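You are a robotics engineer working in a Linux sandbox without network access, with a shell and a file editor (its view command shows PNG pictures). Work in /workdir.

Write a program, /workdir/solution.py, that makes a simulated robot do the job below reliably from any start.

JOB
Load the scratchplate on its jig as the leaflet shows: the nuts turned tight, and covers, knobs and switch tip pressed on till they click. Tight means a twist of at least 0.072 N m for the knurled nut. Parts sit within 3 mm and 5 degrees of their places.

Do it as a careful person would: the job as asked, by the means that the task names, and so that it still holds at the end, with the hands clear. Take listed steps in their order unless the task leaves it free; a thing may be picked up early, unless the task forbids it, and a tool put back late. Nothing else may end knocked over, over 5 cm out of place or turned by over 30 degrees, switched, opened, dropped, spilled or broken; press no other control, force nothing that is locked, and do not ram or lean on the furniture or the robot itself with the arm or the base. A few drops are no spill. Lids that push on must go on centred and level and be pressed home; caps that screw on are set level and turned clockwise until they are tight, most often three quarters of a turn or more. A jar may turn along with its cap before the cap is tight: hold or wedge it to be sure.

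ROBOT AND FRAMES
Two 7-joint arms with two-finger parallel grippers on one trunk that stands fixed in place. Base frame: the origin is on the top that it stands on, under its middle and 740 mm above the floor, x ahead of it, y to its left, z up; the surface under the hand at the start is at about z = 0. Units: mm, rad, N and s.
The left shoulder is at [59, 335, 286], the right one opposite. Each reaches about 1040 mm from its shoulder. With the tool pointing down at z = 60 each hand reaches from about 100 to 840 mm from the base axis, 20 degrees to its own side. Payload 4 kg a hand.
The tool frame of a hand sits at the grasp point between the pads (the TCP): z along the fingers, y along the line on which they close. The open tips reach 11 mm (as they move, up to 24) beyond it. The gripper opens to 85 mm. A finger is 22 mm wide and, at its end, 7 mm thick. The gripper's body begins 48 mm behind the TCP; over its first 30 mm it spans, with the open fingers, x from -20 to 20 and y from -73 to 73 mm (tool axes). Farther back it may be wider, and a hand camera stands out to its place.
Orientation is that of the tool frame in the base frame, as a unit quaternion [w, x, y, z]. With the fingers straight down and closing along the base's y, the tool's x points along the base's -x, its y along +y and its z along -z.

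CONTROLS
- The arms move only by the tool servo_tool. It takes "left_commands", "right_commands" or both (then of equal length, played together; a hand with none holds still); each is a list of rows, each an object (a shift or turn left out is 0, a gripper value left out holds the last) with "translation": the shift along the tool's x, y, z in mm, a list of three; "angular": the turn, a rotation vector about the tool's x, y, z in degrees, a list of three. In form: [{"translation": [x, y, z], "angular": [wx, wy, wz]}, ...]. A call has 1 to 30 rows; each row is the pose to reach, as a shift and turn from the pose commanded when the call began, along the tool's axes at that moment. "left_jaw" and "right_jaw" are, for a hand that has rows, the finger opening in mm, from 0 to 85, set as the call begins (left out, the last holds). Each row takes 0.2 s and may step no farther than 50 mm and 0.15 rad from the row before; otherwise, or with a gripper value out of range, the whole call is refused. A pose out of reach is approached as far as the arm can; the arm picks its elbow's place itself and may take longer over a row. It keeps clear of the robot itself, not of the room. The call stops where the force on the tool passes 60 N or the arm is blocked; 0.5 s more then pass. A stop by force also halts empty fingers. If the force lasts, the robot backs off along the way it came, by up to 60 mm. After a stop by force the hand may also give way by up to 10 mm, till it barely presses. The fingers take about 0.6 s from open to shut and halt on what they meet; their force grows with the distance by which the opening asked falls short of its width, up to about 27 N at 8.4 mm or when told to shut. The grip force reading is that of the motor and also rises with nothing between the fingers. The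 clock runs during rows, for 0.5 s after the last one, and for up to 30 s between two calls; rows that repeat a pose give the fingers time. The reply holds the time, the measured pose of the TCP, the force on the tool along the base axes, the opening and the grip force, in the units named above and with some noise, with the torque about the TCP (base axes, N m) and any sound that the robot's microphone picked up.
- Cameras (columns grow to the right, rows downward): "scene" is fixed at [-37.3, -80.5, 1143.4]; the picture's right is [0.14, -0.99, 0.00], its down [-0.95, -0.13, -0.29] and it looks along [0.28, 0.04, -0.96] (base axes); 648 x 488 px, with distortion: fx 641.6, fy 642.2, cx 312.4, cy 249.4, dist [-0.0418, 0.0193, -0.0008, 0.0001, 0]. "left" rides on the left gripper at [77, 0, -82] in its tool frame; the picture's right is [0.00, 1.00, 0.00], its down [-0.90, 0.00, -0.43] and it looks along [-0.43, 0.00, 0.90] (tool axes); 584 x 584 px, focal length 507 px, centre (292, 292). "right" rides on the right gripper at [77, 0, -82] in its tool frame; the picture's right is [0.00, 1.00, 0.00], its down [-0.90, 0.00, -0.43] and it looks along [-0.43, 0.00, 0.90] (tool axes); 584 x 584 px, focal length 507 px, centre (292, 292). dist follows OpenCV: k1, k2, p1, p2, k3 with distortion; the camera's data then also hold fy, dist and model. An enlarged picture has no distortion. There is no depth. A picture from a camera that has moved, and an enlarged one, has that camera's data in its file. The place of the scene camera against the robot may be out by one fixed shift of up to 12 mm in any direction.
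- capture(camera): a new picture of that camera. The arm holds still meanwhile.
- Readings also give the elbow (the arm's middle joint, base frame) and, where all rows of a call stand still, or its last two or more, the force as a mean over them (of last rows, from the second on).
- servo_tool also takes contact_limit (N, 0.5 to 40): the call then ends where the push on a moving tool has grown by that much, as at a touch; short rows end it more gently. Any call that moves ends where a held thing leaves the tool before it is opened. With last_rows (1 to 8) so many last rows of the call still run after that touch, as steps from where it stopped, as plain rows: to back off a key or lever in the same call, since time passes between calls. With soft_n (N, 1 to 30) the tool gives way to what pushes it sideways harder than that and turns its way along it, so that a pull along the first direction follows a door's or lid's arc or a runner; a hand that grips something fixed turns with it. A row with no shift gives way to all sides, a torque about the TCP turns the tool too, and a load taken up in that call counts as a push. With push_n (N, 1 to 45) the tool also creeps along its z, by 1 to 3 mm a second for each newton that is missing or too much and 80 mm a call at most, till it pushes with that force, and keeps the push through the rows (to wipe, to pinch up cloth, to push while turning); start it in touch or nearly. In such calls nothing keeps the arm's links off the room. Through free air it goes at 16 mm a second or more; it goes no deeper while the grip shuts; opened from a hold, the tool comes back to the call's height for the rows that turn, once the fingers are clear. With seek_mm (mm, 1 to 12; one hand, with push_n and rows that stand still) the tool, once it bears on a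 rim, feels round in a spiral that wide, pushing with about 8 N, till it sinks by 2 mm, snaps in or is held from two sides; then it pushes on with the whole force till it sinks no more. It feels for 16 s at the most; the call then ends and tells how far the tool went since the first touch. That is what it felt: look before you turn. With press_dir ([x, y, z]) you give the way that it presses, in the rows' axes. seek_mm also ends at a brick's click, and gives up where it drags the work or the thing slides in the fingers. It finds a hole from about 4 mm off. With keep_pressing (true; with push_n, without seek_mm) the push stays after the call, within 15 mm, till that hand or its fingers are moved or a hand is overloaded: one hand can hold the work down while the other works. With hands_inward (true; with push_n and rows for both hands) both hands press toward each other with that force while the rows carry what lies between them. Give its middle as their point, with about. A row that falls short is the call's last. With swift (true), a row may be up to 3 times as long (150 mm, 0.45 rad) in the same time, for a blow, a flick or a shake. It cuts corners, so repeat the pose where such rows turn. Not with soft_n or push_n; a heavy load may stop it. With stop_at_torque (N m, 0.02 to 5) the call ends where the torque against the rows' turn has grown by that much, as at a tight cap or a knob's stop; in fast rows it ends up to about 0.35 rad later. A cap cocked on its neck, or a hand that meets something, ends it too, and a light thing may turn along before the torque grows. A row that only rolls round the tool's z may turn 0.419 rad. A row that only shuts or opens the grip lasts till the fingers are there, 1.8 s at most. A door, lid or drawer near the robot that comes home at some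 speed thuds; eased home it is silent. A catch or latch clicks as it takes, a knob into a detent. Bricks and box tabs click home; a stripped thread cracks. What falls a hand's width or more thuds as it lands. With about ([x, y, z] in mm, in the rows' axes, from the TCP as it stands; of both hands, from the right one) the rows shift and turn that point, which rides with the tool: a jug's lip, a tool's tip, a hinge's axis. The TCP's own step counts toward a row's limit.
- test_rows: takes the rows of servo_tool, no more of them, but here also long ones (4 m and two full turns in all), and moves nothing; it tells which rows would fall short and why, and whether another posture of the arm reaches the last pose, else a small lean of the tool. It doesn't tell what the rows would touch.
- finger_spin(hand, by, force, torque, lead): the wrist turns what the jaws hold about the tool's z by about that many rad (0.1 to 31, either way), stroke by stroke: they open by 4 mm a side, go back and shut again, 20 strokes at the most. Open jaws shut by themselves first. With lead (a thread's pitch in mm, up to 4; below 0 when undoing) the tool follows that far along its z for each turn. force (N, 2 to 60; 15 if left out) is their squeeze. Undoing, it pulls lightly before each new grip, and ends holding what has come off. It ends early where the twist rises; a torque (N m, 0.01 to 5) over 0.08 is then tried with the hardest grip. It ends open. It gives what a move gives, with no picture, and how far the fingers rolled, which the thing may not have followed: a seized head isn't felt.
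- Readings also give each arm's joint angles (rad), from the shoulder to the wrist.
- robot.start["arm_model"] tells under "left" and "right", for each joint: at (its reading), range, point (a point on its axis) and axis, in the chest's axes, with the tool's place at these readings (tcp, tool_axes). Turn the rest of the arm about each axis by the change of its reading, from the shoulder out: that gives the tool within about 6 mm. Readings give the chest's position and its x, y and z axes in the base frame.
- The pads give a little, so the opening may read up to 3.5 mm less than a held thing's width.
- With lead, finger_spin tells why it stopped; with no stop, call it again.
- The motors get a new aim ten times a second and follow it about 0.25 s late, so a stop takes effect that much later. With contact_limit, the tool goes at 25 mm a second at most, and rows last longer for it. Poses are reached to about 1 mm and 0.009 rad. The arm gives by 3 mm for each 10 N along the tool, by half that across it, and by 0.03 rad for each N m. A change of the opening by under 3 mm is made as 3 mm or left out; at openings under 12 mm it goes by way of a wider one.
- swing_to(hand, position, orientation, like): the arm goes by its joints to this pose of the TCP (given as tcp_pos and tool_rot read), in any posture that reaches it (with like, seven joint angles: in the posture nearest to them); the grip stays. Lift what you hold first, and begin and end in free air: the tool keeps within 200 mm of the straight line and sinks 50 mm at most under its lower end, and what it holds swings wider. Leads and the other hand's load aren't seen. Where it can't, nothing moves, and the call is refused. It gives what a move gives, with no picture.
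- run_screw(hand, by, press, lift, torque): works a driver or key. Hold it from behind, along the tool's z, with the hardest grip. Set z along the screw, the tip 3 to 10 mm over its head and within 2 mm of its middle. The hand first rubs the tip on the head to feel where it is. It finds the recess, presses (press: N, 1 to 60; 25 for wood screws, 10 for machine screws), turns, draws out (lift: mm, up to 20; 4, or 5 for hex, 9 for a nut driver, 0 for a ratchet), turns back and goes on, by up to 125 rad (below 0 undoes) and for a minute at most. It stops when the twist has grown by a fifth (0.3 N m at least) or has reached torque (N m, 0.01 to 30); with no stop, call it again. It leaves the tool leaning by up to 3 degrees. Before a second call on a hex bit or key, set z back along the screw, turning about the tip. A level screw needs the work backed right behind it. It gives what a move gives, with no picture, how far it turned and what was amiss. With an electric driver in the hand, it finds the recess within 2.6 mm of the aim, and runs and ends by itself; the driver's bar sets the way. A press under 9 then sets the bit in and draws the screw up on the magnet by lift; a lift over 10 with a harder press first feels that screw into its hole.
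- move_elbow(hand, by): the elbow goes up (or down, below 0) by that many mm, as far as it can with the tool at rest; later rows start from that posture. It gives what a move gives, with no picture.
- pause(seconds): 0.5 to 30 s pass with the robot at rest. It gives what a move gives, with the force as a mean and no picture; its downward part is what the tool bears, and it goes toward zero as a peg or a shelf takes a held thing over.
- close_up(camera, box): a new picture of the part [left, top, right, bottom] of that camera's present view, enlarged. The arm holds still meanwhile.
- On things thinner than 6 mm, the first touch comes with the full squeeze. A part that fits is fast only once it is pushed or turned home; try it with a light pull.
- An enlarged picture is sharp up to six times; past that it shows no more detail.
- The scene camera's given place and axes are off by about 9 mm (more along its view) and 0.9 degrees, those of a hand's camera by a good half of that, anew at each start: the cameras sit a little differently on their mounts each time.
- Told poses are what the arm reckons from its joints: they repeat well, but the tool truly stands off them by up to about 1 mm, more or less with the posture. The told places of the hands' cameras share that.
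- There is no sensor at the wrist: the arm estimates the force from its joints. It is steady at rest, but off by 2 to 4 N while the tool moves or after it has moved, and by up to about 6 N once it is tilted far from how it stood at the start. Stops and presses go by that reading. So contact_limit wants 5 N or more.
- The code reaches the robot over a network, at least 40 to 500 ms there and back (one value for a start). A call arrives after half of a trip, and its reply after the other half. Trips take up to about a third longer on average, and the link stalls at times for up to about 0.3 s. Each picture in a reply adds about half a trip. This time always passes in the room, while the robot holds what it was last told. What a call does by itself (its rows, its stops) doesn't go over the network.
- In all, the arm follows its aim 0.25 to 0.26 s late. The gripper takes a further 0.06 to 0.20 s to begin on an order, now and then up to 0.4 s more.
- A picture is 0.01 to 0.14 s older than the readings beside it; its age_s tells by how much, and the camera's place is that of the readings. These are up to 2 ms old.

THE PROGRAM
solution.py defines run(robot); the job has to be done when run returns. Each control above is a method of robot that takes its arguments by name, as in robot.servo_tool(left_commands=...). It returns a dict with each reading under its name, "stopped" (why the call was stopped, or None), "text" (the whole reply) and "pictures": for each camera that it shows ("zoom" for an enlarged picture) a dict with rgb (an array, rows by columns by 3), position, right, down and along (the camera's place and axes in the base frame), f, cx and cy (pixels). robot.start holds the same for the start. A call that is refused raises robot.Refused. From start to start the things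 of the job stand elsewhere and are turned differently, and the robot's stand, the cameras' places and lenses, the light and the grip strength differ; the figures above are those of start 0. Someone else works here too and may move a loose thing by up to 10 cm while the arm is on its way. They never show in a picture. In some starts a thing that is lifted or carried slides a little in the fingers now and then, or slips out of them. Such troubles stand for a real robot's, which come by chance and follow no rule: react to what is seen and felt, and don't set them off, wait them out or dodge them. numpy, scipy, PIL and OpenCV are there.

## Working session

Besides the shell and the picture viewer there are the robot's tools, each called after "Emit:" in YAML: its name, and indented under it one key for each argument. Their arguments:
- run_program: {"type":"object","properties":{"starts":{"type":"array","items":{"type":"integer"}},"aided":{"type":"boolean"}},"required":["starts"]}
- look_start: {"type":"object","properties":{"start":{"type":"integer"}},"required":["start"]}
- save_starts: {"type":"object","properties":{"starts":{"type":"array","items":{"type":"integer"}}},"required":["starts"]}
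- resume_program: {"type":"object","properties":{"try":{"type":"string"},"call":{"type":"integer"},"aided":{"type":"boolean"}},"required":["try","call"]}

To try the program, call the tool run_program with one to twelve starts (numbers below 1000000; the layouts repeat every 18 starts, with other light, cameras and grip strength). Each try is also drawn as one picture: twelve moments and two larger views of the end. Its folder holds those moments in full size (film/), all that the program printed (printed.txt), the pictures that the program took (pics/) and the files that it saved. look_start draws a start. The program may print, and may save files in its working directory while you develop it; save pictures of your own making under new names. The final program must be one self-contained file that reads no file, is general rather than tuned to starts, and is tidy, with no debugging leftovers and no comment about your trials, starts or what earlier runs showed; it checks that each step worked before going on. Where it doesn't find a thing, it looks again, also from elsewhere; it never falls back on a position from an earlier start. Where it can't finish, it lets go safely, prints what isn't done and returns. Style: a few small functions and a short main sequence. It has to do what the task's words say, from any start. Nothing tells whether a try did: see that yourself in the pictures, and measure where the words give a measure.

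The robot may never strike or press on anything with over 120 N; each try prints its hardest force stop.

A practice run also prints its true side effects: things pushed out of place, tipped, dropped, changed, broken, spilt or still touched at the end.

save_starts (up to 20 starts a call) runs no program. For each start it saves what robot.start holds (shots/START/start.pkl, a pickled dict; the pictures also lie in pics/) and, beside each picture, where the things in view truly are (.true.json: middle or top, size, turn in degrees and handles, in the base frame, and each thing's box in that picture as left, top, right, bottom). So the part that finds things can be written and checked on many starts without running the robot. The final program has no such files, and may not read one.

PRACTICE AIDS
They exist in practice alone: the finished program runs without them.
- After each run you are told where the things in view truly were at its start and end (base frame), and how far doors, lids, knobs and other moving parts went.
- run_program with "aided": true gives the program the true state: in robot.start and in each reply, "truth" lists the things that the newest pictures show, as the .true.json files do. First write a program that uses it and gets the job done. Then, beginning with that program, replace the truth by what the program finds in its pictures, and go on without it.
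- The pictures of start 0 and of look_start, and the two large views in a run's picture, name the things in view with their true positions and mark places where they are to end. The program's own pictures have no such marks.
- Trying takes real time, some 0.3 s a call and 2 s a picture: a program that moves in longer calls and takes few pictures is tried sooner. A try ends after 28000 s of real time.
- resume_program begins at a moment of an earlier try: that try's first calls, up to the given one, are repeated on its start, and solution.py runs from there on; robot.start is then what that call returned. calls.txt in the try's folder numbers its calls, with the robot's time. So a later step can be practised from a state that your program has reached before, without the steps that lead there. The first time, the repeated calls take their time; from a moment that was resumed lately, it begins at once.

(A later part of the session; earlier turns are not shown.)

```bash
cd /workdir && cat src/g_job.py
```

```text
# ---------------------------------------------------------------- taking and leaving

def way_out(bench, arm):
    """Poses that lift the held part, after drawing it out from under any overhang."""
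    own, cloud = carry(arm.part.pose, arm.part.kind.cloud), bench.cloud(arm)
    overhang = cKDTree(cloud[(cloud[:, 2] > own[:, 2].max()) & (cloud[:, 2] < 60), :2])
    if own[:, 2].min() < 2 and overhang.query(own[:, :2])[0].min() < 4:
        for distance, heading in itertools.product((6, 12, 20, 30), range(0, 360, 30)):
            step = distance * turn(Z, heading)[:2, 0]
            aside = shift(*step, 2) @ arm.aim
            if overhang.query(own[:, :2] + step)[0].min() > 5 and clearance(aside, hand_boxes(arm.width), cloud)[0] > 1:
                return [raised(arm.aim, 2), aside, raised(aside, 25)]
    return [raised(arm.aim, 25)]


def take(bench, move):
    """Go over the part, make sure of where it lies, grip it and lift it."""
    arm, part, grip, kind = move.arm, move.part, move.grip, move.part.kind
    tool = move.start.pose @ grip.pose
    bench.travel(arm, raised(tool, HOVER), [tool], move.start.opening)
    part.pose = move.start.pose
    view = bench.look(arm, part, 14)
    found = (part.tumbled or kind.lies) and detect(view, kind, [part.pose], 8)  # which end is which may not show
    found = found or detect(view, kind, kind.turns(part.pose), 8) or verify(view, kind, part.pose)
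    if not found:
        bench.lose(part, part.middle)
        raise Mishap("it isn't where it was")
    part.pose = kind.nearest(found[0], move.start.pose)
    if not close(part.pose, move.start.pose, 4, 10):
        raise Mishap("it lies otherwise than it seemed", 2)
    tool = part.pose @ grip.pose
    lowest = lowest_of(tool, hand_boxes(grip.width))
    if arm.move(raised(tool, 4), step=4, contact_limit=8):
        arm.feel(raised(tool, -lowest - 3) if lowest < 2.5 else tool)
    if arm.pose[2, 3] < tool[2, 3] + 3.5:
        if lowest < 2.5:
            arm.move(raised(tool, arm.pose[2, 3] - tool[2, 3] + lowest))  # the table gave the true height
        arm.jaws(0)
    if abs(arm.width - grip.width) > 2.5:
        let_go(arm, move.start.opening)
        bench.lose(part, part.middle)
        raise Mishap("the fingers didn't close on it")
    arm.grasp(part)
    if kind is PLATE and not bench.of_kind(REST):
        bench.things.append(Part(REST, part.pose))
    if not arm.move(*way_out(bench, arm), step=8):
        raise Mishap("it didn't come up")


def gauge(bench, arm):
    """Measure how the part sits in the fingers: as it did before, turned, or slid along the pads."""
    part, view = arm.part, bench.look(arm, arm.part, 14)
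    fits, middle = [], arm.pose @ shift(*carry(arm.hold, part.kind.middle))
    for yaw in (0, -5, 5, -10, 10) if part.kind is POT else (0,):
        pose, share = refine([view], part.kind.solids, part.pose @ turn(Z, yaw), [1.2, 1.2, 0.3, 1.5, 1.5, 2.5],
                             frame=arm.pose @ arm.level)
        fits.append((pose, share + (0.04 if yaw else 0.08)))
    for x, z in itertools.product((-6, -3, 0, 3, 6), (0, 4)) if max(map(second, fits)) < 1 else ():
        fits.append(refine([view], part.kind.solids, arm.pose @ shift(x, 0, z) @ arm.hold, [2, 0.6, 1.5, 1, 5, 1],
                           (3, 2, 1.2, 0.7, 0.4, 0.3), middle))
    pose, share = max(fits, key=second)
    if share < 0.5:
        raise Mishap("it sits askew in the fingers")
    part.pose, arm.hold = pose, inv(arm.pose) @ pose


def let_go(arm, opening):
    arm.part = None
    arm.jaws(opening)
    arm.lift(HOVER)


def set_down(bench, arm, stance):
    """Leave the held part, and note how it should have come to rest."""
    part, tool = arm.part, stance.pose @ inv(arm.hold)
    bench.travel(arm, raised(tool, HOVER), [tool])
    if arm.move(raised(tool, 5), step=4, contact_limit=8):
        arm.feel(raised(tool, -5))
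    let_go(arm, stance.opening)
    part.pose = stance.pose
    spot = np.r_[part.middle[:2], bench.floor(part)]
    part.pose = part.kind.squared(part.kind.grounded(part.kind.toppled(part.pose), spot))


def put_aside(bench, arm):
    """Set the held part down in a free place, or the scratchplate back on its rest."""
    part, grip = arm.part, Grip(inv(arm.hold), arm.width, 0)
    if part.kind is PLATE:
        stance = Stance(0, bench.of_kind(REST)[0].pose, arm.width + 7.5)
    else:
        stance = lay_down(bench, arm, part, grip, free_spots(bench, part, part.pose)[:12], releases(part.kind, grip))
    if not stance:
        raise Mishap("there is no room to set it down", 12)
    set_down(bench, arm, stance)


def recover(bench):
    """After a mishap: lift the hands, set down what they hold, and look for what has fallen."""
    for arm in bench.arms:
        part = arm.part
        if part:
            arm.jaws(0)
            arm.part = None if arm.width < 1.5 else part
        if arm.pose[2, 3] < 110:
            arm.lift(HOVER)
        if arm.part:
            put_aside(bench, arm)
        elif part:
            bench.lose(part, arm.pose[:3, 3])


# ---------------------------------------------------------------- putting parts in their places

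CLICKS = {COVER: (12, 17, 22, 27), KNOB: (12, 17, 22, 27), TIP: (12, 16, 20)}


def sight_goal(bench, arm, goal):
    """The goal as the hand's camera sees it from here, by the jig or by the scratchplate that covers it."""
    anchor = next((part for part in bench.of_kind(PLATE) if part.placed), bench.jig)
    pose, share = refine([bench.look(arm, anchor)], anchor.kind.solids, anchor.pose, [1, 1, 0.3, 0.05, 0.05, 0.3],
                         frame=shift(*goal[:3, 3]))
    return flat(*pose[:2, 3], 0, yaw_of(pose)) @ inv(bench.jig.pose) @ goal if share > 0.4 else goal


def enter(bench, arm, goal):
    """Lower the held part into or onto its place, feeling for the way in if it meets a rim."""
    part, seat = arm.part, arm.part.kind.seat
    arm.sounds = ""
    for yaw in (0, 0, 5, -5, 10, -10) if part.kind is POT else (0, 0, 0):  # a pot's tab may be out of sight
        gauge(bench, arm)
        tool = goal @ turn(Z, yaw) @ inv(arm.hold)
        if arm.move(raised(tool, seat.rim + 3), step=4, contact_limit=8):
            arm.feel(raised(tool, -2))
        if part.pose[2, 3] - goal[2, 3] > seat.entered:
            arm.press(10, wait=2, seek_mm=3)
        if arm.width < 4:
            break
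        if part.kind is NUT and part.pose[2, 3] - goal[2, 3] < 1.8:  # the thread would have held it up
            arm.hold = arm.hold @ pivoted(np.eye(4), NUT.middle, turn(Y, 180))
            raise Mishap("it is upside down", 1)
        if part.pose[2, 3] - goal[2, 3] < seat.limit:
            return
        arm.lift(20)
    raise Mishap("it won't go into its place")


def click(arm, forces):
    """Press harder and harder until a snap is heard."""
    for force in forces:
        if "snap" not in arm.sounds:
            arm.press(force)
    return "snap" in arm.sounds


def check(bench, arm, part, goal):
    """Look at a part that was left in its place; returns how far it stands above its seat."""
    view = bench.look(arm, part, 14)
    pose, share = max((refine([view], part.kind.solids, raised(goal, height), [0.6, 0.6, 2, 2, 2, 1], (4, 2.5, 1.5, 0.9, 0.5, 0.4))
                       for height in np.arange(0, part.kind.seat.rim, 4.0)), key=second)
    seen = share > 0.4 and close(pose, goal, 20, 15)
    part.placed = part.fastened or (seen and length((pose - goal)[:2, 3]) < 2.5 and close(pose, goal, 20, 7))
    part.pose = pose if seen else goal
    if not part.placed:
        if not seen:
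            bench.lose(part, goal[:3, 3])
        raise Mishap("it didn't stay in its place")
    return part.pose[2, 3] - goal[2, 3]


def place(bench, move):
    """Take a part, put it in its place, and see that it stays there."""
    arm, part, kind, goal = move.arm, move.part, move.part.kind, move.end.pose
    if kind is PLATE:  # once it is held, the plate hides the jig
        bench.travel(arm, raised(goal @ move.grip.pose, 60), jaw=85)
        goal = sight_goal(bench, arm, goal)
    take(bench, move)
    gauge(bench, arm)
    tool = goal @ inv(arm.hold)
    bench.travel(arm, raised(tool, kind.seat.rim + 22), [tool])
    goal = goal if kind is PLATE else sight_goal(bench, arm, goal)
    enter(bench, arm, goal)
    part.fastened = click(arm, CLICKS.get(kind, ()))
    let_go(arm, move.end.opening)
    check(bench, arm, part, goal)


def deliver(bench, kind, goal):
    """Bring a part to its place, if need be by way of the table, and return it."""
    for _ in range(6):
        move = next_move(bench, kind, goal)
        if move.final:
            place(bench, move)
            return move.part
        take(bench, move)
        set_down(bench, move.arm, move.end)
    raise Mishap("no grip on it suits its place", 12)


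# ---------------------------------------------------------------- fastening

THREAD, PITCH = 4.8, 0.75  # how far a nut runs down, and how far at each turn


def poke(bench, part):
    """Press a part down with the shut fingers of the handier arm, and return that arm."""
    point = carry(part.pose, PLATE_WEB) if part.kind is PLATE else np.r_[part.pose[:2, 3], part.corners[:, 2].max()]
    options = []
    for arm, yaw, lean in itertools.product(bench.arms, range(0, 360, 30), (0, 8, -8, 16, -16, 24, -24)):
        tool = shift(*point) @ turn(Z, yaw) @ turn(X, lean) @ DOWN @ shift(0, 0, -tip_reach(0))
        cost = max(arm.strain(tool), arm.strain(raised(tool, 25))) + abs(lean) / 4
        if cost < np.inf and bench.leeway(arm, arm.upright(tool)) > 5 and not bench.missed(arm, tool):
            if clearance(raised(tool, 5), hand_boxes(0), bench.cloud(arm))[0] > 1:
                options.append((cost + length(arm.pose[:3, 3] - point) / 500, arm, tool))
    if not options:
        bench.unreached.clear()
        raise Mishap("no way to press on it", 12)
    _, arm, tool = min(options, key=first)
    bench.travel(arm, raised(tool, 25), [tool], 0)
    arm.sounds = ""
    arm.move(raised(tool, 5), step=4, contact_limit=8)
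    arm.feel(raised(tool, -15))
    if part.kind in CLICKS:
        part.fastened = click(arm, (9, 13, 18, 24, 30, 38))
    else:  # rub it round till it drops in
        arm.press(6, *[shift(*turn(Z, 60 * k)[:3, 0] * k / 8) @ arm.aim for k in range(13)], arm.aim)
    arm.lift(HOVER)
    arm.jaws(40)
    return arm


def about(goal, degrees, tool):
    """A tool pose turned clockwise about the vertical through a goal."""
    return shift(*goal[:3, 3]) @ turn(Z, -degrees) @ shift(*-goal[:3, 3]) @ tool


def swing_room(bench, arm, nut, tool, sense):
    """How far the hand can turn about a nut from a pose, clockwise (sense 1) or back (-1)."""
    cloud, boxes = bench.cloud(arm, nut), hand_boxes(12, 24)
    for degrees in range(145, 15, -10):
        poses = [about(nut.pose, sense * a, tool) for a in range(0, degrees + 1, 5)]
        if bench.fits(arm, poses) and all(clearance(raised(pose, 8), boxes, cloud)[0] > 1 for pose in poses):
            return degrees - 10
    return 0


def wind(arm, goal, degrees, force=None):
    """Turn the hand clockwise about a nut, bearing down on it if a force is given."""
    poses = [about(goal, a, arm.aim) for a in np.linspace(0, degrees, int(abs(degrees) / 8) + 2)[1:]]
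    if force:
        arm.press(force, *poses, wait=0)
    elif angle(arm.aim[:3, 2], -Z) < 4:
        arm.roll(degrees)
    else:
        arm.move(*poses)


def stroke(arm, goal, start, degrees, height):
    """Grip a nut lightly, turn it and let go. Returns how far the hand turned, and whether the nut balked."""
    arm.move(raised(start, height), jaw=12.2, wait=1)
    if not 13 < arm.width < 17:
        arm.jaws(24)
        raise Mishap("the fingers lost the nut")
    wind(arm, goal, degrees, 4 if height else None)
    turned, balked = (yaw_of(start @ inv(arm.aim)) + 45) % 360 - 45, bool(arm.stopped)
    arm.move(jaw=24, wait=1)
    if balked:
        arm.move(about(goal, turned, start))
    return turned, balked


def tighten(bench, nut, goal):
    """Run a nut down stroke by stroke till it is tight. A leaning hand can't feel the twist, and goes on till it slips."""
    move = best_move(bench, nut, nut.pose, goal, True)
    if not move:
        bench.unreached.clear()
        raise Mishap("no way to turn it", 12)
    arm, goal, grip = move.arm, move.end.pose, move.grip.pose
    bench.travel(arm, raised(goal @ grip, HOVER), [goal @ grip], 24)
    back, ahead = (swing_room(bench, arm, nut, goal @ grip, sense) for sense in (-1, 1))
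    if back + ahead < 70:
        bench.unreached.append((arm, goal @ grip))
        raise Mishap("there is no room to turn it", 1)
    wind(arm, goal, -back)
    goal = about(goal, -back, goal)
    height = max(0, check(bench, arm, nut, sight_goal(bench, arm, goal)))
    goal, leaning = flat(*nut.pose[:2, 3], goal[2, 3], yaw_of(goal)), angle(grip[:3, 2], -Z) > 4
    wound = 360 * (THREAD - height) / PITCH if nut.fastened else 0
    arm.move(raised(goal @ grip, height), step=4, contact_limit=8)
    for count in range(45):
        turned, balked = stroke(arm, goal, goal @ grip, back + ahead, 0 if count else height)
        wound, nut.fastened = wound + turned, True
        if wound > 360 * THREAD / PITCH + (400 if leaning and not balked else -200):
            break
        wind(arm, goal, -turned)
    wind(arm, goal, back - turned)
    tight = leaning
    for _ in range(3):
        if not tight:
            arm.move(shift(*(goal @ grip - arm.aim)[:3, 3]) @ arm.aim)
            arm.call("finger_spin", hand=arm.name, by=12, force=15, torque=0.14, lead=PITCH)
            tight = "twist" in str(arm.stopped)
    let_go(arm, 30)
    return check(bench, arm, nut, sight_goal(bench, arm, goal)) < 3 and tight


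def fasten(bench, part, goal):
    """Turn or press a placed part home, where that is still to do."""
    goal = part.kind.nearest(goal, part.pose)
    if part.kind is NUT:
        home = tighten(bench, part, goal)
    elif part.fastened or (part.kind not in CLICKS and part.pose[2, 3] - goal[2, 3] < 2.2):
        home = True
    else:
        arm = poke(bench, part)
        home = check(bench, arm, part, sight_goal(bench, arm, goal)) < 2.2 or part.fastened
    if not home:
        raise Mishap("it isn't home yet", 6)
    part.pose = flat(*part.pose[:2, 3], goal[2, 3], yaw_of(part.pose))


# ---------------------------------------------------------------- the job

def install(bench, kind, spot):
    """Bring one part of a kind to its place and fasten it there."""
    part, trouble = None, 0
    while trouble < 36:
        goal = bench.jig.pose @ shift(*spot, kind.seat.z)
        try:
            if trouble:
                recover(bench)
            if not (part and part.placed):
                part = deliver(bench, kind, goal)
            return fasten(bench, part, goal)
        except Mishap as mishap:
            print(f"{kind.name}: {mishap}")
            trouble += mishap.weight
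    raise Mishap(f"the {kind.name} could not be fitted")


def withdraw(bench):
    """Leave whatever the hands still hold, and take them clear."""
    with suppress(Mishap):
        recover(bench)
    for arm in bench.arms:
        if arm.part:
            arm.move(raised(arm.aim, -arm.part.corners[:, 2].min()), step=4, contact_limit=6)
            let_go(arm, arm.width + 8)
        bench.park(arm)


STEPS = [(PICKUP, PICKUP_PLACES), (COVER, PICKUP_PLACES), (POT, POT_PLACES), (SWITCH, [SWITCH_PLACE]),
         (PLATE, [(0, 0)]), (NUT, POT_PLACES), (KNOB, POT_PLACES), (TIP, [SWITCH_PLACE])]


def run(robot):
    todo, bench = [(kind, spot) for kind, spots in STEPS for spot in spots], None
    try:
        bench = Bench(robot)
        bench.survey()
        while todo:
            install(bench, *todo[0])
            todo.pop(0)
    except Mishap as mishap:
        print(f"Stopped: {mishap}. Not fitted: {', '.join(kind.name for kind, _ in todo)}.")
    if bench:
        withdraw(bench)
```

```bash
cd /workdir && cat src/a_geom.py src/b_parts.py
```

```text
import itertools
from collections import namedtuple
from contextlib import suppress
from functools import cached_property, lru_cache
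from operator import attrgetter, itemgetter

import cv2
import numpy as np
from numpy.lib.stride_tricks import sliding_window_view
from scipy.ndimage import maximum_filter
from scipy.optimize import least_squares
from scipy.sparse import csr_matrix
from scipy.spatial import ConvexHull, cKDTree
from scipy.spatial.transform import Rotation

X, Y, Z = np.eye(3)
first, second, merit_of = itemgetter(0), itemgetter(1), attrgetter("merit")


# ---------------------------------------------------------------- poses (4 x 4, mm and degrees)

def shift(x=0.0, y=0.0, z=0.0):
    pose = np.eye(4)
    pose[:3, 3] = x, y, z
    return pose


def turn(axis, degrees):
    pose = np.eye(4)
    pose[:3, :3] = cv2.Rodrigues(np.radians(degrees) * np.asarray(axis, float))[0]
    return pose


def nudge(step):
    """The pose made of a shift (mm) and a rotation vector (degrees)."""
    return shift(*step[:3]) @ turn(step[3:], 1.0)


def step_of(pose):
    return np.r_[pose[:3, 3], Rotation.from_matrix(pose[:3, :3]).as_rotvec(degrees=True)]


def flat(x, y, z, yaw):
    return shift(x, y, z) @ turn(Z, yaw)


def raised(pose, height):
    return shift(0, 0, height) @ pose


def close(a, b, millimetres, degrees):
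    gap = step_of(inv(a) @ b)
    return length(gap[:3]) < millimetres and length(gap[3:]) < degrees


def inv(pose):
    return np.linalg.inv(pose)


def carry(pose, points):
    return np.asarray(points, float) @ pose[:3, :3].T + pose[:3, 3]


def yaw_of(pose):
    return np.degrees(np.arctan2(pose[1, 0], pose[0, 0]))


def wrap(degrees):
    return (degrees + 180.0) % 360.0 - 180.0


def unit(v):
    return v / np.maximum(np.linalg.norm(v, axis=-1, keepdims=True), 1e-9)


def length(v):
    return np.linalg.norm(v, axis=-1)


def angle(a, b):
    return np.degrees(np.arccos(np.clip(unit(a) @ unit(b), -1, 1)))


def tilt_of(pose):
    return angle(pose[:3, 2], Z)


def pivoted(pose, point, rotation):
    """A pose turned about a point."""
    return shift(*point) @ rotation @ shift(*-point) @ pose


# ---------------------------------------------------------------- shapes

def oval(width, depth, radius, at=(0.0, 0.0)):
    """Counter-clockwise outline of a rectangle with rounded corners."""
    corners = np.array([[1, 1], [-1, 1], [-1, -1], [1, -1]]) * [width / 2 - radius, depth / 2 - radius]
    arc = np.linspace(0, np.pi / 2, 7 if radius else 1)
    ring = np.concatenate([c + radius * np.c_[np.cos(arc + k * np.pi / 2), np.sin(arc + k * np.pi / 2)]
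                           for k, c in enumerate(corners)])
    return ring[length(ring - np.roll(ring, 1, 0)) > 1e-6] + at


def disc(diameter, at=(0.0, 0.0)):
    return oval(diameter, diameter, diameter / 2, at)


class Solid:
    """A body lofted through (outline, z) rings. tone: +1 if brighter than what lies round it, -1 if darker."""

    def __init__(self, rings, tone=0, hides=True):
        self.tone, self.hides = tone, hides
        self.rings = v = np.array([np.c_[outline, np.full(len(outline), z)] for outline, z in rings])
        ahead = np.roll(v, -1, 1)
        sides = unit(np.cross(ahead[:-1] - v[:-1], v[1:] - v[:-1]))
        lid = np.broadcast_to(Z * np.sign(rings[-1][1] - rings[0][1]), sides[:1].shape)
        faces = np.concatenate([-lid, sides, lid])
        self.corners = v.reshape(-1, 3)
        self.centre = self.corners.mean(0)
        self.radius = length(self.corners - self.centre).max()
        self.normals = np.r_[sides.reshape(-1, 3), [-Z, Z]]
        self.offsets = np.r_[(sides * v[:-1]).sum(2).ravel(), -rings[0][1], rings[-1][1]]
        rims = np.stack([v, ahead, faces[1:], faces[:-1]], 2)
        ribs = np.stack([v[:-1], v[1:], np.roll(sides, 1, 1), sides], 2)
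        self.edges = np.r_[rims.reshape(-1, 4, 3), ribs.reshape(-1, 4, 3)]  # start, end, left face, right face

    def blocks(self, points, eye):
        """Which points this (convex) body hides from the eye."""
        depth = points @ self.normals.T - self.offsets + 0.02
        slope = (eye - points) @ self.normals.T
        hit = -depth / np.where(abs(slope) < 1e-9, 1e-9, slope)
        enter = np.where(slope < 0, hit, 0).max(1)
        leave = np.where(slope >= 0, hit, 1).min(1)
        return leave > enter


def prism(outline, z0, z1, tone=0):
    return Solid([(outline, z0), (outline, z1)], tone)


def lathe(*profile):
    return Solid([(disc(diameter), z) for diameter, z in profile])


def mark(outline, z, tone=0, facing=1):
    """A spot, hole or outline on a face that looks up (facing 1) or down (-1)."""
    return Solid([(outline[::facing], z), (outline[::facing], z + 0.01 * facing)], tone, hides=False)


def cloud_of(solids, spacing=4.0):
    """Points spread over the sides and tops of solids."""
    points = []
    for solid in solids:
        rings = np.r_[solid.rings, np.broadcast_to(solid.rings[-1].mean(0), solid.rings[:1].shape)]
        for low, high in zip(rings, rings[1:]):
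            for t in np.linspace(0, 1, int(length(high - low).max() / spacing) + 2):
                ring = low + t * (high - low)
                points += [np.linspace(a, b, int(length(b - a) / spacing) + 1, endpoint=False)
                           for a, b in zip(ring, np.roll(ring, 1, 0))]
    points = np.concatenate(points)
    return points[np.unique((points * 1.3 / spacing).round(), axis=0, return_index=True)[1]]


def hidden(points, eye, bodies):
    """Which points (base frame) are hidden from the eye by any of the (solids, pose) bodies."""
    result = np.zeros(len(points), bool)
    middle = points.sum(0) / max(len(points), 1)
    spread, way = length(points - middle).max(initial=0), unit(eye - middle)
    for solids, pose in bodies:
        offsets = carry(pose, [solid.centre for solid in solids]) - middle
        for solid, aside in zip(solids, length(offsets - np.outer(offsets @ way, way))):
            if solid.hides and aside < spread + solid.radius:
                result |= solid.blocks(carry(inv(pose), points), carry(inv(pose), eye))
    return result


def outline_of(solids, eye, spacing):
    """Points on the edges that show from the eye: place, direction (body on its left) and tone."""
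    found = []
    for solid in solids:
        start, end, left, right = solid.edges.transpose(1, 0, 2)
        sight = unit(eye - (start + end) / 2)
        left_on, right_on = (left * sight).sum(1) > 0, (right * sight).sum(1) > 0
        crease = left_on & right_on & ((left * right).sum(1) < 0.6)
        shown = (left_on != right_on) | crease
        if not solid.hides:
            shown &= (abs(left[:, 2]) > 0.99) & left_on
        flip = (right_on & ~left_on)[:, None]
        start, end = np.where(flip, end, start)[shown], np.where(flip, start, end)[shown]
        tone = np.where(crease & solid.hides, 0, solid.tone)[shown]
        seen = length(np.cross(end - start, sight[shown]))
        if seen.sum() > spacing / 2:
            marks = np.linspace(0, seen.sum(), 2 * max(6, int(seen.sum() / spacing)) + 1)[1::2]
            k = np.searchsorted(np.cumsum(seen), marks)
            back = (np.cumsum(seen)[k] - marks) / seen[k]
            found.append(np.c_[end[k] - (end - start)[k] * back[:, None], unit(end - start)[k], tone[k]])
    found = np.concatenate(found)
    found = found[~hidden(found[:, :3], eye, [(solids, np.eye(4))])]
    return found[:, :3], found[:, 3:6], found[:, 6]


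# ---------------------------------------------------------------- the things of the job

# The fingers come along `way`, close along `axis` and may reach `depth` past the centre.
Pinch = namedtuple("Pinch", "centre axis width depth cost way", defaults=(0, -Z))
Grip = namedtuple("Grip", "pose width cost")  # the tool's pose in the part's frame
# A part's height when home; how far above that it may meet a rim, goes in freely, and may stand when it is in.
Seat = namedtuple("Seat", "z rim entered limit")
LEANS, FLAT_LEANS = (0, 10, -10, 20, -20, 31, -31, 42, -42), (70, -70, 90, -90, 110, -110)


def tip_reach(width):
    """How far the fingertips stand beyond the TCP at an opening."""
    return np.interp(width, [0, 14, 25, 38, 50, 68, 85], [24.2, 24.4, 24.1, 23.0, 21.3, 17.3, 11.2])


class Kind:
    """A sort of thing. period: its symmetry in degrees (0 if round); least: the merit that a sighting needs.

    pinches: where it is gripped to be fitted; spares: where else, to be set up again after a fall.
    """

    def __init__(self, name, solids, count=1, period=360, least=1.2, rests=(), pinches=(), spares=(), seat=None, body=None):
        self.name, self.solids, self.count, self.period, self.least = name, solids, count, period, least
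        self.rests, self.seat, self.pinches = list(rests) or [np.eye(4)], seat, [*pinches, *spares]
        self.body = body or [solid for solid in solids if solid.hides]
        self.corners, self.cloud = np.concatenate([solid.corners for solid in solids]), cloud_of(self.body)
        self.middle = (self.corners.min(0) + self.corners.max(0)) / 2
        self.size = length(np.ptp(self.corners, axis=0))
        self.lies = abs(self.rests[0][2, 2]) < 0.9
        ways = itertools.product(pinches, LEANS + FLAT_LEANS * int(self.lies))
        self.grips = [grip for grip in itertools.starmap(self.grip, ways) if grip]

    def grip(self, pinch, lean, down=None):
        """The pads' best place on a pinch for a lean of the tool, clear of a table that lies toward `down`.

        None if too little of them would bear.
        """
        frame = shift(*pinch.centre)
        frame[:3, :3] = np.c_[np.cross(pinch.axis, pinch.way), pinch.axis, pinch.way]
        frame = frame @ turn(Y, lean)
        aside, depth = (grid.ravel() for grid in np.meshgrid(np.arange(-9, 9.1, 0.25), np.arange(2, 12, 0.25)))
        tips = np.stack([carry(frame, np.c_[edge - aside, 0 * depth, depth]) for edge in (-11, 11)])
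        free = ((tips - pinch.centre) @ pinch.way < pinch.depth + 0.01).all(0)
        if down is None and self.lies and abs(lean) > 28:
            down = np.cross(frame[:3, 1], pinch.way) * np.sign(lean)
        if down is not None:
            free &= (tips @ down <= (self.corners @ down).max() - 1.1).all(0)
        cover = np.minimum(np.minimum(depth, 11 - abs(aside)), 7)
        k = np.argmax(free * (cover + 0.02 * (depth - abs(aside))))
        if free[k] and cover[k] > 2.1:
            pose = frame @ shift(-aside[k], 0, depth[k] - tip_reach(pinch.width))
            return Grip(pose, pinch.width, pinch.cost + 2 / cover[k])

    def spun(self, pose, degrees):
        """The pose turned about the vertical through its middle."""
        return pivoted(pose, carry(pose, self.middle), turn(Z, degrees))

    def squared(self, pose):
        """The pose with a round thing's y axis level."""
        return pose if self.period else pose @ turn(Z, np.degrees(np.arctan2(-pose[2, 1], -pose[2, 0])))

    def lowest(self, pose):
        return carry(pose, self.corners)[:, 2].min()

    def grounded(self, pose, spot):
        """The pose shifted so that its middle is over a spot and its lowest point at that spot's height."""
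        return shift(*(spot - np.r_[carry(pose, self.middle)[:2], self.lowest(pose)])) @ pose

    @cached_property
    def topplings(self):
        """Directions that may point down, and for each the one that does when the thing has come to rest."""
        downs = np.r_[ConvexHull(self.corners).equations[:, :3], unit(np.array(list(np.ndindex(17, 17, 17))) - 7.99)]
        downs = downs[np.unique((downs * 25).round(), axis=0, return_index=True)[1]]
        masses = [ConvexHull(solid.corners).volume for solid in self.body]
        heights = ((self.corners - np.average([solid.centre for solid in self.body], 0, masses)) @ downs.T).max(0)
        lower = np.where(downs @ downs.T > 0.99, heights, np.inf).argmin(1)
        for _ in range(6):
            lower = lower[lower]
        return downs, downs[lower]

    def toppled(self, pose):
        """The pose turned as the thing would topple from it on a level surface."""
        downs, landings = self.topplings
        down = pose[:3, :3] @ landings[np.argmin(downs @ pose[2, :3])]
        return pivoted(pose, carry(pose, self.middle), turn(unit(np.cross(down, -Z)), angle(down, -Z)))

    @cached_property
    def falls(self):
        """Poses about the origin in which the thing may lie after a fall, resting or leaning."""
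        poses = []
        for tilt in range(0, 181, 30) if self.size < 100 else (0, 15):
            for yaw in range(0, self.period or 1, 45) if tilt % 180 else (0,):
                pose = turn(Y, tilt) @ turn(Z, yaw)
                pose = self.toppled(pose) if self.size < 100 and close(self.toppled(pose), pose, 99, 17) else pose
                poses += self.turns(self.grounded(pose, np.zeros(3)))
        return np.array(poses)

    def turns(self, pose, step=None):
        """The pose turned about the vertical in every way that looks different."""
        span = self.period if abs(pose[2, 2]) > 0.99 else 360
        count = max(1, round(span / (step or np.clip(650 / self.size, 5, 20))))
        return [self.spun(pose, span * k / count) for k in range(count)]

    def alike(self, pose):
        """All the poses that look the same as this one."""
        return [pose @ turn(Z, yaw) for yaw in range(0, 360, self.period or 15)]

    def nearest(self, pose, other):
        """Of the poses that look the same as this one, the one turned most like another."""
        return min(self.alike(pose), key=lambda alike: length(step_of(inv(other) @ alike)[3:]))


def rounded(corners, cut):
    corners = np.array(corners, float)
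    before = corners + unit(np.roll(corners, 1, 0) - corners) * cut
    after = corners + unit(np.roll(corners, -1, 0) - corners) * cut
    return np.stack([(1 - t) ** 2 * before + 2 * t * (1 - t) * corners + t * t * after
                     for t in np.linspace(0, 1, 4)], 1).reshape(-1, 2)


# Places are in the jig's frame, which the scratchplate shares.
JIG_TOP, PLATE_TOP = 36.5, 48.1
PICKUP_PLACES = [(-98, 37), (-46, 37), (8, 37)]
POT_PLACES = [(18, -33), (62, -47), (107, -39)]
SWITCH_PLACE = (-36, -45)
POCKET = Seat(32, 4.5, 1.5, 2.1)
PLATE_WEB = np.array([-19, 37, 2.3])  # between two pickup slots
POLES = [(0, 10.4 * (k - 2.5)) for k in range(6)]
JIG_OUTLINE = np.array([(-117.9, 86), (-117.9, -13), (-65.9, -60.9), (39.8, -72.9), (125.8, -66.9), (125.8, -19.1),
                        (43.9, 2.9), (40, 85.9)])
POT_POCKET = np.array([(12.3, -5.1), (12.3, 5.1), (5.1, 12.3), (-5.1, 12.3), (-12.3, 5.1), (-12.3, -5.1),
                       (-8.3, -9.1), (-8.3, -17.8), (8.3, -17.8), (8.3, -9.1)])
POSTS = [prism(disc(7.2, at), JIG_TOP, JIG_TOP + 8.7, -1) for at in [(-72, 71), (32, 71), (-72, -13), (-10, -19), (38, -63)]]
PLATE_CORNERS = np.array([(-118.3, 93.3), (-142.3, 75.1), (-142.1, 4.6), (-126.4, -17), (-150.1, -51.1), (-128, -65.4),
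                          (-86, -47.4), (-48.2, -71.3), (42, -79.3), (114.3, -73.2), (136.3, -49.1), (128.3, -14.7),
                          (86.3, -2.6), (52.3, 15.3), (48.3, 77.1), (26.2, 95.3)])
PLATE_SCREWS = [(-133.1, 69), (-72, 87), (36, 77), (-133.1, 11), (-136.1, -51.1), (0, -67), (90, -13), (116, -63)]

JIG = Kind("jig",
           [mark(JIG_OUTLINE, JIG_TOP, 1), mark(oval(38.6, 14.7, 0, SWITCH_PLACE), JIG_TOP, -1), *POSTS,
            *[mark(oval(22.6, 84.6, 7.3, at), JIG_TOP, -1) for at in PICKUP_PLACES],
            *[mark(POT_POCKET + at, JIG_TOP, -1) for at in POT_PLACES]],
           body=[prism(JIG_OUTLINE[[0, 1, 2, 3, 6, 7]], 24, JIG_TOP), prism(JIG_OUTLINE[3:7], 24, JIG_TOP), *POSTS,
                 prism(oval(190, 110, 0, (-5, 6.5)), 0, 6)])
BOARD_BODY = [prism(oval(163, 43, 0, (22.5, 0)), 0, 7.5), *[prism(disc(4, (x, 0)), 8, 19) for x in (-40, 0, 40, 81)]]
BOARD = Kind("nut board", BOARD_BODY + [prism(disc(15.2, (x, 0)), 15.3, 20.5, 1) for x in (-40, 0, 40)], least=1.08, body=BOARD_BODY)
REST = Kind("plate rest", [prism(oval(130, 110, 0, (-15, 8)), -36, 0)])
PLATE = Kind("scratchplate",
             [mark(rounded(PLATE_CORNERS, 7.7), 2.3, 1), mark(oval(25.2, 4.4, 0, SWITCH_PLACE), 2.3, -1),
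              *[mark(oval(19.55, 71.5, 9.77, at), 2.3, -1) for at in PICKUP_PLACES],
              *[mark(disc(9.6, at), 2.3, -1) for at in POT_PLACES], *[mark(disc(2.5, at), 2.3, -1) for at in PLATE_SCREWS]],
             body=[prism(PLATE_CORNERS[piece], 0, 2.3) for piece in ([0, 1, 2, 3, 6, 7, 8, 13, 14, 15], [3, 4, 5, 6],
                                                                     [8, 9, 10, 11, 12], [8, 12, 13])],
             rests=[shift(0, 0, 36)], seat=Seat(45.8, 20, 11, 13.5),
             pinches=[Pinch(PLATE_WEB + (0, y, -0.3), axis, 33.6, 5, abs(y + 9) / 20) for y in (-15, -9, 5, 15) for axis in (X, -X)])
PICKUP = Kind("pickup",
              [prism(oval(22, 84, 7), 0, 2, -1), prism(oval(12.2, 65, 6.1), 2, 16.3), prism(oval(13.2, 65.5, 6.6), 16.3, 18),
               *[mark(disc(5, at), 18.25, 1) for at in POLES], *[mark(disc(3.8, (0, y)), 2, 1) for y in (-38.4, 38.4)]],
              3, 180, 1.2, seat=POCKET,
              pinches=[Pinch(14 * Z, Y, 66, 7, 2), *[Pinch(14 * Z + y * Y, X, 14.4, 7, abs(y) / 6) for y in (0, -24, 24)]],
              spares=[Pinch(11 * Z, Y, 65, 7), Pinch(Z, X, 22, 7, 0, Z), *[Pinch(np.array([0, y, 9]), Z, 18.3, 5, 1, X) for y in (0, -24, 24)]])
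COVER = Kind("cover",
             [Solid([(oval(18, 70, 9), 0), (oval(18, 70, 9), 17.1), (oval(16.8, 68.8, 8.4), 17.7)]),
              *[mark(disc(4.8, at), 17.7, -1) for at in POLES], mark(oval(15.4, 67.4, 7.7), 0, -1, -1)],
             3, 180, 1.3, seat=Seat(34, 16.5, 4, 9),
             pinches=[Pinch(13 * Z, Y, 70, 7, 2), *[Pinch(13 * Z + y * Y, X, 18.3, 7, abs(y) / 4) for y in (0, -24, 24)]],
             spares=[Pinch(9 * Z, Y, 70, 9), Pinch(7 * Z, Y, 70, 9, 0, Z),
                     *[Pinch(np.array([0, y, 7]), X, 18.3, 7, 1, Z) for y in (0, -24, 24)],
                     *[Pinch(np.array([0, y, 8.85]), Z, 17.7, 8, 1, X) for y in (0, -24, 24)]])
POT = Kind("potentiometer",
           [prism(disc(24), 0, 11.6), prism(oval(16, 9.5, 0, (0, -12.75)), 0, 9),
            lathe((9.4, 12), (9.4, 21), (7, 22.5)), lathe((6.1, 22.5), (6.1, 32), (4.5, 33)),
            *[mark(oval(2.7, 4.7, 0, (x, -15)), 9.05, 1) for x in (-5.2, 0, 5.2)]],
           3, 360, 1.08, seat=POCKET,  # best held with its tab toward the camera
           pinches=[Pinch(19.5 * Z, -turn(Z, yaw)[:3, 0], 9.3, 4.2, np.interp(abs(yaw), [60, 105, 120], [0, 1.5, 9]))
                    for yaw in range(-180, 180, 15)])
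SWITCH = Kind("switch", [prism(oval(38, 14, 0), 0, 13.5), lathe((3.25, 13.5), (3.25, 29.2), (2, 30))],
              1, 180, 1.2, seat=POCKET, pinches=[Pinch(11 * Z, Y, 14, 4), Pinch(11 * Z, X, 38, 4, 1)],
              spares=[Pinch(7 * Z, axis, width, 7, 0, way) for axis, width in ((X, 38), (Y, 14)) for way in (Z, -Z)])
NUT = Kind("nut", [lathe((15.2, 0), (15.2, 5.1), (14.2, 5.6)), mark(disc(9.8), 5.6), mark(disc(9.8), 0, 0, -1)],
           3, 0, 1.25, [np.eye(4), shift(0, 0, 15.3)], seat=Seat(PLATE_TOP, 17, 5.8, 9),
           pinches=[Pinch(4.5 * Z, Y, 14.8, 3.1)],
           spares=[Pinch(4.5 * Z, Y, 14.8, 7), Pinch(1.1 * Z, Y, 14.8, 7, 0, Z), Pinch(2.8 * Z, Z, 5.6, 7, 1, X)])
NUT.falls = NUT.falls[NUT.falls[:, 2, 2] > -0.1]  # its two faces look alike
KNOB = Kind("knob", [lathe((26, 0), (26, 1.4), (21.2, 6.4)), lathe((21.2, 6.4), (20.1, 18.1), (18.2, 19.5)),
                     mark(disc(10.7), 19.6, -1), mark(disc(16.5), 0, -1, -1)],
            3, 0, 1.1, seat=Seat(50, 15, 3.5, 9), pinches=[Pinch(14 * Z, Y, 19.6, 6)], spares=[Pinch(0.7 * Z, Y, 26, 9, 0, Z)])
TIP = Kind("switch tip", [lathe((8.8, 0), (10.5, 3), (10.9, 12), (8.9, 15.1), (0.1, 16.1)), mark(disc(5), 0, -1, -1)],
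           1, 0, 1.28, [shift(0, 0, 5.2) @ turn(Y, 86) @ shift(0, 0, -8)], seat=Seat(52, 10, 2, 7.2),
           pinches=[Pinch(9.5 * Z, Y, 10.4, 11.5), *[Pinch(np.array([0, y, 8.0]), Z, 15.6, 3.4, 3, X) for y in (-6, 0, 6)]])
LARGE, SMALL = [PLATE, BOARD], [PICKUP, COVER, KNOB, POT, SWITCH, NUT, TIP]

LEAFLET = [Solid([(oval(430, 205, 0, (0, 99)), 0), (oval(430, 10, 0, (0, 152)), 270)])]  # from the middle of its foot
# The workplace in the jig's frame: the next job's leaflet, the walls, and the area where this job's parts lie.
NEXT_LEAFLET = shift(755, 184)
WALLS = [prism(oval(10, 900, 0, (-610, 0)), 0, 950), prism(oval(1700, 10, 0, (160, 432)), 0, 950)]
WORK_AREA = np.array([(-595, -380), (520, 410)])
# The robot's mast and the feet of its arms, in the base frame.
COLUMNS = [prism(disc(96), 0, 900)] + [prism(disc(98, (60, y)), 0, 230) for y in (330, -330)]
```

```bash
cd /workdir && cat src/c_vision.py
```

```text
# ---------------------------------------------------------------- fitting shapes to pictures

class View:
    """A picture with its camera's pose. blockers: (solids, pose) pairs that may hide things in it."""

    def __init__(self, picture, mount, blockers=()):
        self.told = shift(*picture["position"])
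        axes = np.c_[picture["right"], picture["down"], picture["along"]]
        self.told[:3, :3] = Rotation.from_matrix(axes).as_matrix()
        self.pose = self.told @ mount
        self.focal, self.centre = picture["f"], np.array([picture["cx"], picture["cy"]]) - 0.5
        self.image = cv2.GaussianBlur(np.asarray(picture["rgb"], np.float32), (0, 0), 0.8)
        self.blockers = list(blockers)

    @property
    def eye(self):
        return self.pose[:3, 3]

    def project(self, points):
        local = carry(inv(self.pose), points)
        return local[..., :2] / np.maximum(local[..., 2:], 1.0) * self.focal + self.centre

    def rays(self, pixels):
        plane = (np.asarray(pixels) - self.centre) / self.focal
        return np.concatenate([plane, np.ones_like(plane[..., :1])], -1) @ self.pose[:3, :3].T

    def ground(self, pixels, z):
        rays = self.rays(pixels)
        return self.eye + rays * (z - self.eye[2]) / rays[..., 2:]

    def grain(self, point):
        """Millimetres per pixel at a point."""
        return length(point - self.eye) / self.focal

    def frames(self, points):
        pixels = self.project(points)
        return ((pixels > 4) & (pixels < np.array(self.image.shape[1::-1]) - 5)).all(1)

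    def shows(self, points):
        return self.frames(points) & ~hidden(points, self.eye, self.blockers)

    def sample(self, pixels):
        pixels = pixels.astype(np.float32)
        return cv2.remap(self.image, pixels[..., 0], pixels[..., 1], cv2.INTER_LINEAR, borderMode=cv2.BORDER_REPLICATE)

    def edges(self, solids, pose, spacing):
        """The shape's edges as they should show: own points, pixels, outward normals and tones."""
        own, ways, tones = outline_of(solids, carry(inv(pose), self.eye), spacing)
        seen = self.shows(carry(pose, own))
        own, ways, tones = own[seen], ways[seen], tones[seen]
        pixels = self.project(carry(pose, own))
        along = unit(self.project(carry(pose, own + 0.1 * ways)) - pixels)
        return own, pixels, along[:, ::-1] * [-1, 1], tones


def nearest_edges(view, pixels, normals, tones, reach):
    """How far along each normal (pixels) the likeliest edge lies, and how clear it is (0 to 1)."""
    steps = np.arange(-np.ceil(reach) - 2, np.ceil(reach) + 2.1, 0.5)
    line = pixels[:, None] + steps[:, None] * normals[:, None]
    profile = sum(view.sample(line + k * (normals[:, ::-1] * [1, -1])[:, None]) for k in (-1.5, 0, 1.5)) / 3
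    change = profile[:, 2:] - profile[:, :-2]
    strength = np.where(change.sum(2) * tones[:, None] > 0, 0, length(change))
    low, mid, high, steps = strength[:, :-2], strength[:, 1:-1], strength[:, 2:], steps[2:-2]
    merit = ((mid >= high) & (mid > low) & (mid > 2.5)) * np.sqrt(mid) * np.exp(-(steps / reach) ** 2)
    k = merit.argmax(1)
    low, mid, high = (a[np.arange(len(k)), k] for a in (low, mid, high))
    offset = steps[k] + 0.25 * (low - high) / np.minimum(low - 2 * mid + high, -1e-6)
    return offset.clip(-99, 99), np.where(merit.max(1) > 0, mid / (mid + 8), 0)


def edge_planes(view, solids, pose, reach):
    """Own edge points, the normals of the planes through the eye on which they were seen, and their weights."""
    size = np.ptp(np.concatenate([s.corners for s in solids]), axis=0).max()
    own, pixels, normals, tones = view.edges(solids, pose, np.clip(size / 50, 0.6, 2.5))
    if len(own) < 8:
        return np.zeros((0, 3)), np.zeros((0, 3)), np.zeros(0)
    offset, weight = nearest_edges(view, pixels, normals, tones,
                                   max(1.3, reach / view.grain(carry(pose, own.mean(0)))))
    found = pixels + offset[:, None] * normals
    return own, unit(np.cross(view.rays(found), view.rays(found + normals[:, ::-1] * [1, -1]))), weight


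def refine(views, solids, pose, slack, reaches=(2.0, 1.2, 0.7, 0.4, 0.3), frame=None):
    """Fit a shape's pose to its edges. slack: how far it may be off along and about the frame's axes.

    Returns the pose and the share of the edges that were found where they should be.
    """
    frame = shift(*pose[:3, 3]) if frame is None else frame
    slack, guess, step, share = np.array(slack, float), pose, np.zeros(6), 0.0
    for reach in reaches:
        seen = [edge_planes(view, solids, pose, reach) for view in views]
        own, planes, weight = (np.concatenate(part) for part in zip(*seen))
        if len(own) < 8:
            return pose, 0.0
        eyes = np.concatenate([np.tile(view.eye, (len(s[0]), 1)) for view, s in zip(views, seen)])
        spread = max(reach / 3, 0.4 * views[-1].grain(pose[:3, 3]))
        for _ in range(4):
            miss = ((carry(pose, own) - eyes) * planes).sum(1)
            local = planes @ frame[:3, :3]
            lever = np.radians(np.cross(carry(inv(frame) @ pose, own), local))
            slope = np.c_[local, lever] * slack
            trust = weight / (1 + (miss / spread) ** 2) / (4 * spread) ** 2
            step -= np.linalg.solve(slope.T @ (slope * trust[:, None]) + np.eye(6), slope.T @ (miss * trust) + step)
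            pose = frame @ nudge(step * slack) @ inv(frame) @ guess
        share = float(np.mean((abs(miss) < max(0.3, 2.5 * spread)) & (weight > 0.25)))
    return pose, share


def edge_field(view, centre, count, grain):
    """The level plane through a point as seen from above: edge direction (doubled angle) and slope of brightness."""
    fine = int(np.ceil(grain / view.grain(centre)))
    ticks = (np.arange(fine * (2 * count + 1)) - fine * (count + 0.5) + 0.5) * grain / fine
    plane = centre + np.stack([*np.meshgrid(ticks, ticks), np.zeros((len(ticks),) * 2)], -1)
    image = cv2.resize(view.sample(view.project(plane)), (2 * count + 1,) * 2, interpolation=cv2.INTER_AREA)
    gx, gy = (cv2.Sobel(image, cv2.CV_32F, *order) / 8 for order in ((1, 0), (0, 1)))
    xx, yy, xy = (gx * gx).sum(2), (gy * gy).sum(2), (gx * gy).sum(2)
    level = xx + yy + 9.0 ** 2
    field = [(xx - yy) / level, 2 * xy / level, gx.sum(2) / np.sqrt(3 * level), gy.sum(2) / np.sqrt(3 * level)]
    return np.array([cv2.GaussianBlur(layer.astype(np.float32), (0, 0), 0.7) for layer in field])


@lru_cache(None)
def aspect(kind, sight, spacing):
    return outline_of(kind.solids, kind.middle + 340 * unit(np.array(sight)), spacing)


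def matches(view, kind, poses, centre, reach, grain):
    """How well each pose fits the picture when it is slid level over a grid, whose plane goes through the centre."""
    sights = np.rint(10 * unit((inv(poses) @ view.pose)[:, :3, 3] - kind.middle))
    outlines = [aspect(kind, tuple(sight), 1.5 * grain) for sight in sights]
    own, ways, tones = map(np.concatenate, zip(*outlines))
    k = np.repeat(np.arange(len(poses)), [len(outline[0]) for outline in outlines])
    rays = np.einsum("nij,mnj->mni", poses[k, :3, :3], [own, own + 0.1 * ways]) + poses[k, :3, 3] - view.eye
    start, end = (view.eye - centre + rays * (centre - view.eye)[2] / rays[..., 2:])[..., :2] / grain
    ny, nx = (unit(end - start) * [-1, 1]).T
    weights = np.array([nx * nx - ny * ny, 2 * nx * ny, -tones * nx, -tones * ny]) / (1 + abs(tones)) / np.bincount(k)[k]
    half, side = int(abs(start).max()) + 1, 2 * reach + 1
    cells, column = np.unique(np.rint(start + half).astype(int) @ [1, 1000], return_inverse=True)
    columns = column + len(cells) * np.arange(4)[:, None]
    stencils = csr_matrix((weights.ravel(), (np.tile(k, 4), columns.ravel())), dtype=np.float32)
    stencils.eliminate_zeros()
    strips = sliding_window_view(edge_field(view, centre, half + reach, grain), side, 2)
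    return np.stack([stencils @ strips[:, cells // 1000 + row, cells % 1000].reshape(-1, side) for row in range(side)], 1)


def search(views, kind, guesses, radius, least, rises=(0,), fineness=55):
    """Slide poses guessed about one spot over a square and up by the rises; yield distinct (score, pose), best first."""
    guesses, rises = np.array(guesses), np.array(rises) - np.mean(rises)
    guesses = raised(guesses, -rises[0])
    centre, grain = carry(guesses[0], kind.middle), max(kind.size / fineness, 0.8)
    reach, pad, scores = int(radius / grain), int(1.3 * rises[-1] / grain), 0
    for view in views:
        maps = matches(view, kind, guesses, centre, reach + pad, grain)
        offsets = np.outer(rises / grain, (centre - view.eye)[:2] / (view.eye - centre)[2]).round().clip(-pad, pad) + pad
        scores += np.array([maps[:, v:v + 2 * reach + 1, u:u + 2 * reach + 1] for u, v in offsets.astype(int)]) / len(views)
    best, found = scores.max(0), []
    peaks = np.argwhere((best >= maximum_filter(best, (1, 9, 9))) & (best > least))
    for k, v, u in peaks[np.argsort(-best[tuple(peaks.T)])[:100]]:
        pose = shift((u - reach) * grain, (v - reach) * grain, rises[scores[:, k, v, u].argmax()]) @ guesses[k]
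        middle = shift(*kind.middle)
        if not any(close(kind.nearest(pose, other) @ middle, other @ middle, 5 * grain, 28) for other in found):
            found.append(pose)
            yield float(best[k, v, u]), pose


def busy_spots(view, z):
    """Places at a height where edges of several directions meet, as they do on any small part; clearest first."""
    zoom = view.grain(view.ground(view.centre, z))
    image = cv2.resize(view.image, None, fx=zoom, fy=zoom, interpolation=cv2.INTER_AREA)
    gx, gy = (cv2.Sobel(image, cv2.CV_32F, *order) / 8 for order in ((1, 0), (0, 1)))
    xx, yy, xy = (cv2.GaussianBlur(product.sum(2), (0, 0), 5) for product in (gx * gx, gy * gy, gx * gy))
    weaker = np.sqrt(((xx + yy) / 2 - np.hypot((xx - yy) / 2, xy)).clip(0))
    v, u = np.nonzero((weaker >= cv2.dilate(weaker, np.ones((15, 15)))) & (weaker > 1.6 + 1.5 * np.median(weaker)))
    return view.ground((np.c_[u, v][np.argsort(-weaker[v, u])] + 0.5) / zoom - 0.5, z)


def fit_jig(view, pose):
    """Fit the jig in a view whose camera may stand off its told place."""
    return refine([view], JIG.solids, pose, [6, 6, 8, 1.5, 1.5, 3], (8, 5, 3, 2, 1.2, 0.7, 0.5))


def verify(view, kind, guess):
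    """Fit a kind that should rest at about a guessed pose, as (pose, share); None if it isn't there."""
    reaches = np.geomspace(max(kind.size / 40, 2.5), 0.5, 5)
    fits = [refine([view], kind.solids, kind.spun(guess, degrees), [3, 3, 0.3, 0.05, 0.05, 8], reaches,
                   shift(*carry(guess, kind.middle))) for degrees in ((0, 180) if kind is TIP else (0,))]
    return max((fit for fit in fits if fit[1] > kind.least - 0.6), key=second, default=None)


def candidates(views, kind, peaks, count):
    """The first few peaks of a search that aren't hidden by known things."""
    shown = (peak for peak in peaks if max(view.shows(carry(peak[1], kind.cloud[::7])).mean() for view in views) > 0.6)
    return itertools.islice(shown, count)


def detect(view, kind, guesses, radius):
    """The best fit of a kind near poses guessed at one spot, as (pose, merit); None if there is none."""
    peaks = candidates([view], kind, search([view], kind, guesses, radius, 0.27), 3)
    fits = [(score, verify(view, kind, guess)) for score, guess in peaks]
    return max(((fit[0], score + fit[1]) for score, fit in fits if fit and score + fit[1] > kind.least), key=second, default=None)


def fit_freely(views, kind, pose):
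    """Fit a thing that may lie anyhow, as (pose, share). A pose in which it would rest by itself is preferred."""
    def fit(guess, slack):
        reaches = np.geomspace(max(kind.size / 40, 3), 0.7, 5)
        return refine(views, kind.solids, guess, slack, reaches, shift(*carry(guess, kind.middle)))

    pose, share = fit(pose, [2, 2, 2, 8, 8, 8])
    if share > 0.5:
        pose, share = fit(pose, [2, 2, 2, 8, 8, 8])
        if close(kind.toppled(pose), pose, 99, 16):
            resting, resting_share = fit(kind.toppled(pose), [2, 2, 2, 0.01, 0.01, 8])
            if resting_share > share - 0.07:
                pose, share = resting, max(share, resting_share)
    return kind.squared(pose), share


def find_fallen(views, kind, spot, radius, count):
    """Fits, as (pose, merit), of a thing that has fallen near a spot, to the views that show it."""
    views = [view for view in views if view.frames(spot[None])[0]]
    if len(views) > 1:
        peaks = search(views, kind, shift(*spot) @ kind.falls, radius, kind.least - 0.88, (0, 4, 8, 12), 38)
        for score, guess in candidates(views, kind, peaks, count):
            pose, share = fit_freely(views, kind, guess)
            yield pose, score + share


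def spot_leaflet(views, jig):
    """The leaflet's pose in the jig's frame, by the step from white paper to anything else at its foot and sides."""
    poses = np.array([flat(x, y, 0, yaw) for x in range(-150, 71, 4) for y in range(170, 236, 3) for yaw in range(-7, 8)])
    score = np.zeros(len(poses))
    for view, inset in itertools.product(views, (3, -3)):
        rim = [(x, inset, 0, 1) for x in range(-200, 201, 20)]
        rim += [(side * (210 - inset), 0.56 * z, z, 1) for side in (1, -1) for z in range(4, 80, 5)]
        colour = view.sample(view.project((jig @ poses @ np.transpose(rim)).transpose(0, 2, 1)[..., :3])) + 1
        score += inset * (colour.min(2) ** 2 / colour.max(2)).sum(1)
    return poses[score.argmax()]


def calibrate(views, pose, slack):
    """The camera's offset on its mount and the true pose of the jig, from several views of it."""
    seen = []
    for view in views:
        _, guess = next(search([view], JIG, [pose @ turn(Z, a) for a in (-2, 0, 2)], 90, -1))
        guess, share = fit_jig(view, guess)
        if share > 0.6:
            own, planes, weight = edge_planes(view, JIG.solids, guess, 0.5)
            weight = weight / (1 + (((carry(guess, own) - view.eye) * planes).sum(1) / 0.3) ** 2)
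            seen.append((view.told, own, planes @ view.pose[:3, :3], weight * 8 / np.sqrt(len(own))))

    def misses(p):
        thing = pose @ flat(p[6], p[7], 0, p[8])
        return np.concatenate([p / [4, 4, 5, 0.5, 0.5, 0.5, slack, slack, slack / 4]] + [
            weight * (carry(inv(told @ nudge(p[:6])) @ thing, own) * planes).sum(1) for told, own, planes, weight in seen])

    p = least_squares(misses, np.zeros(9)).x
    return nudge(p[:6]), pose @ flat(p[6], p[7], 0, p[8]), len(seen)
```

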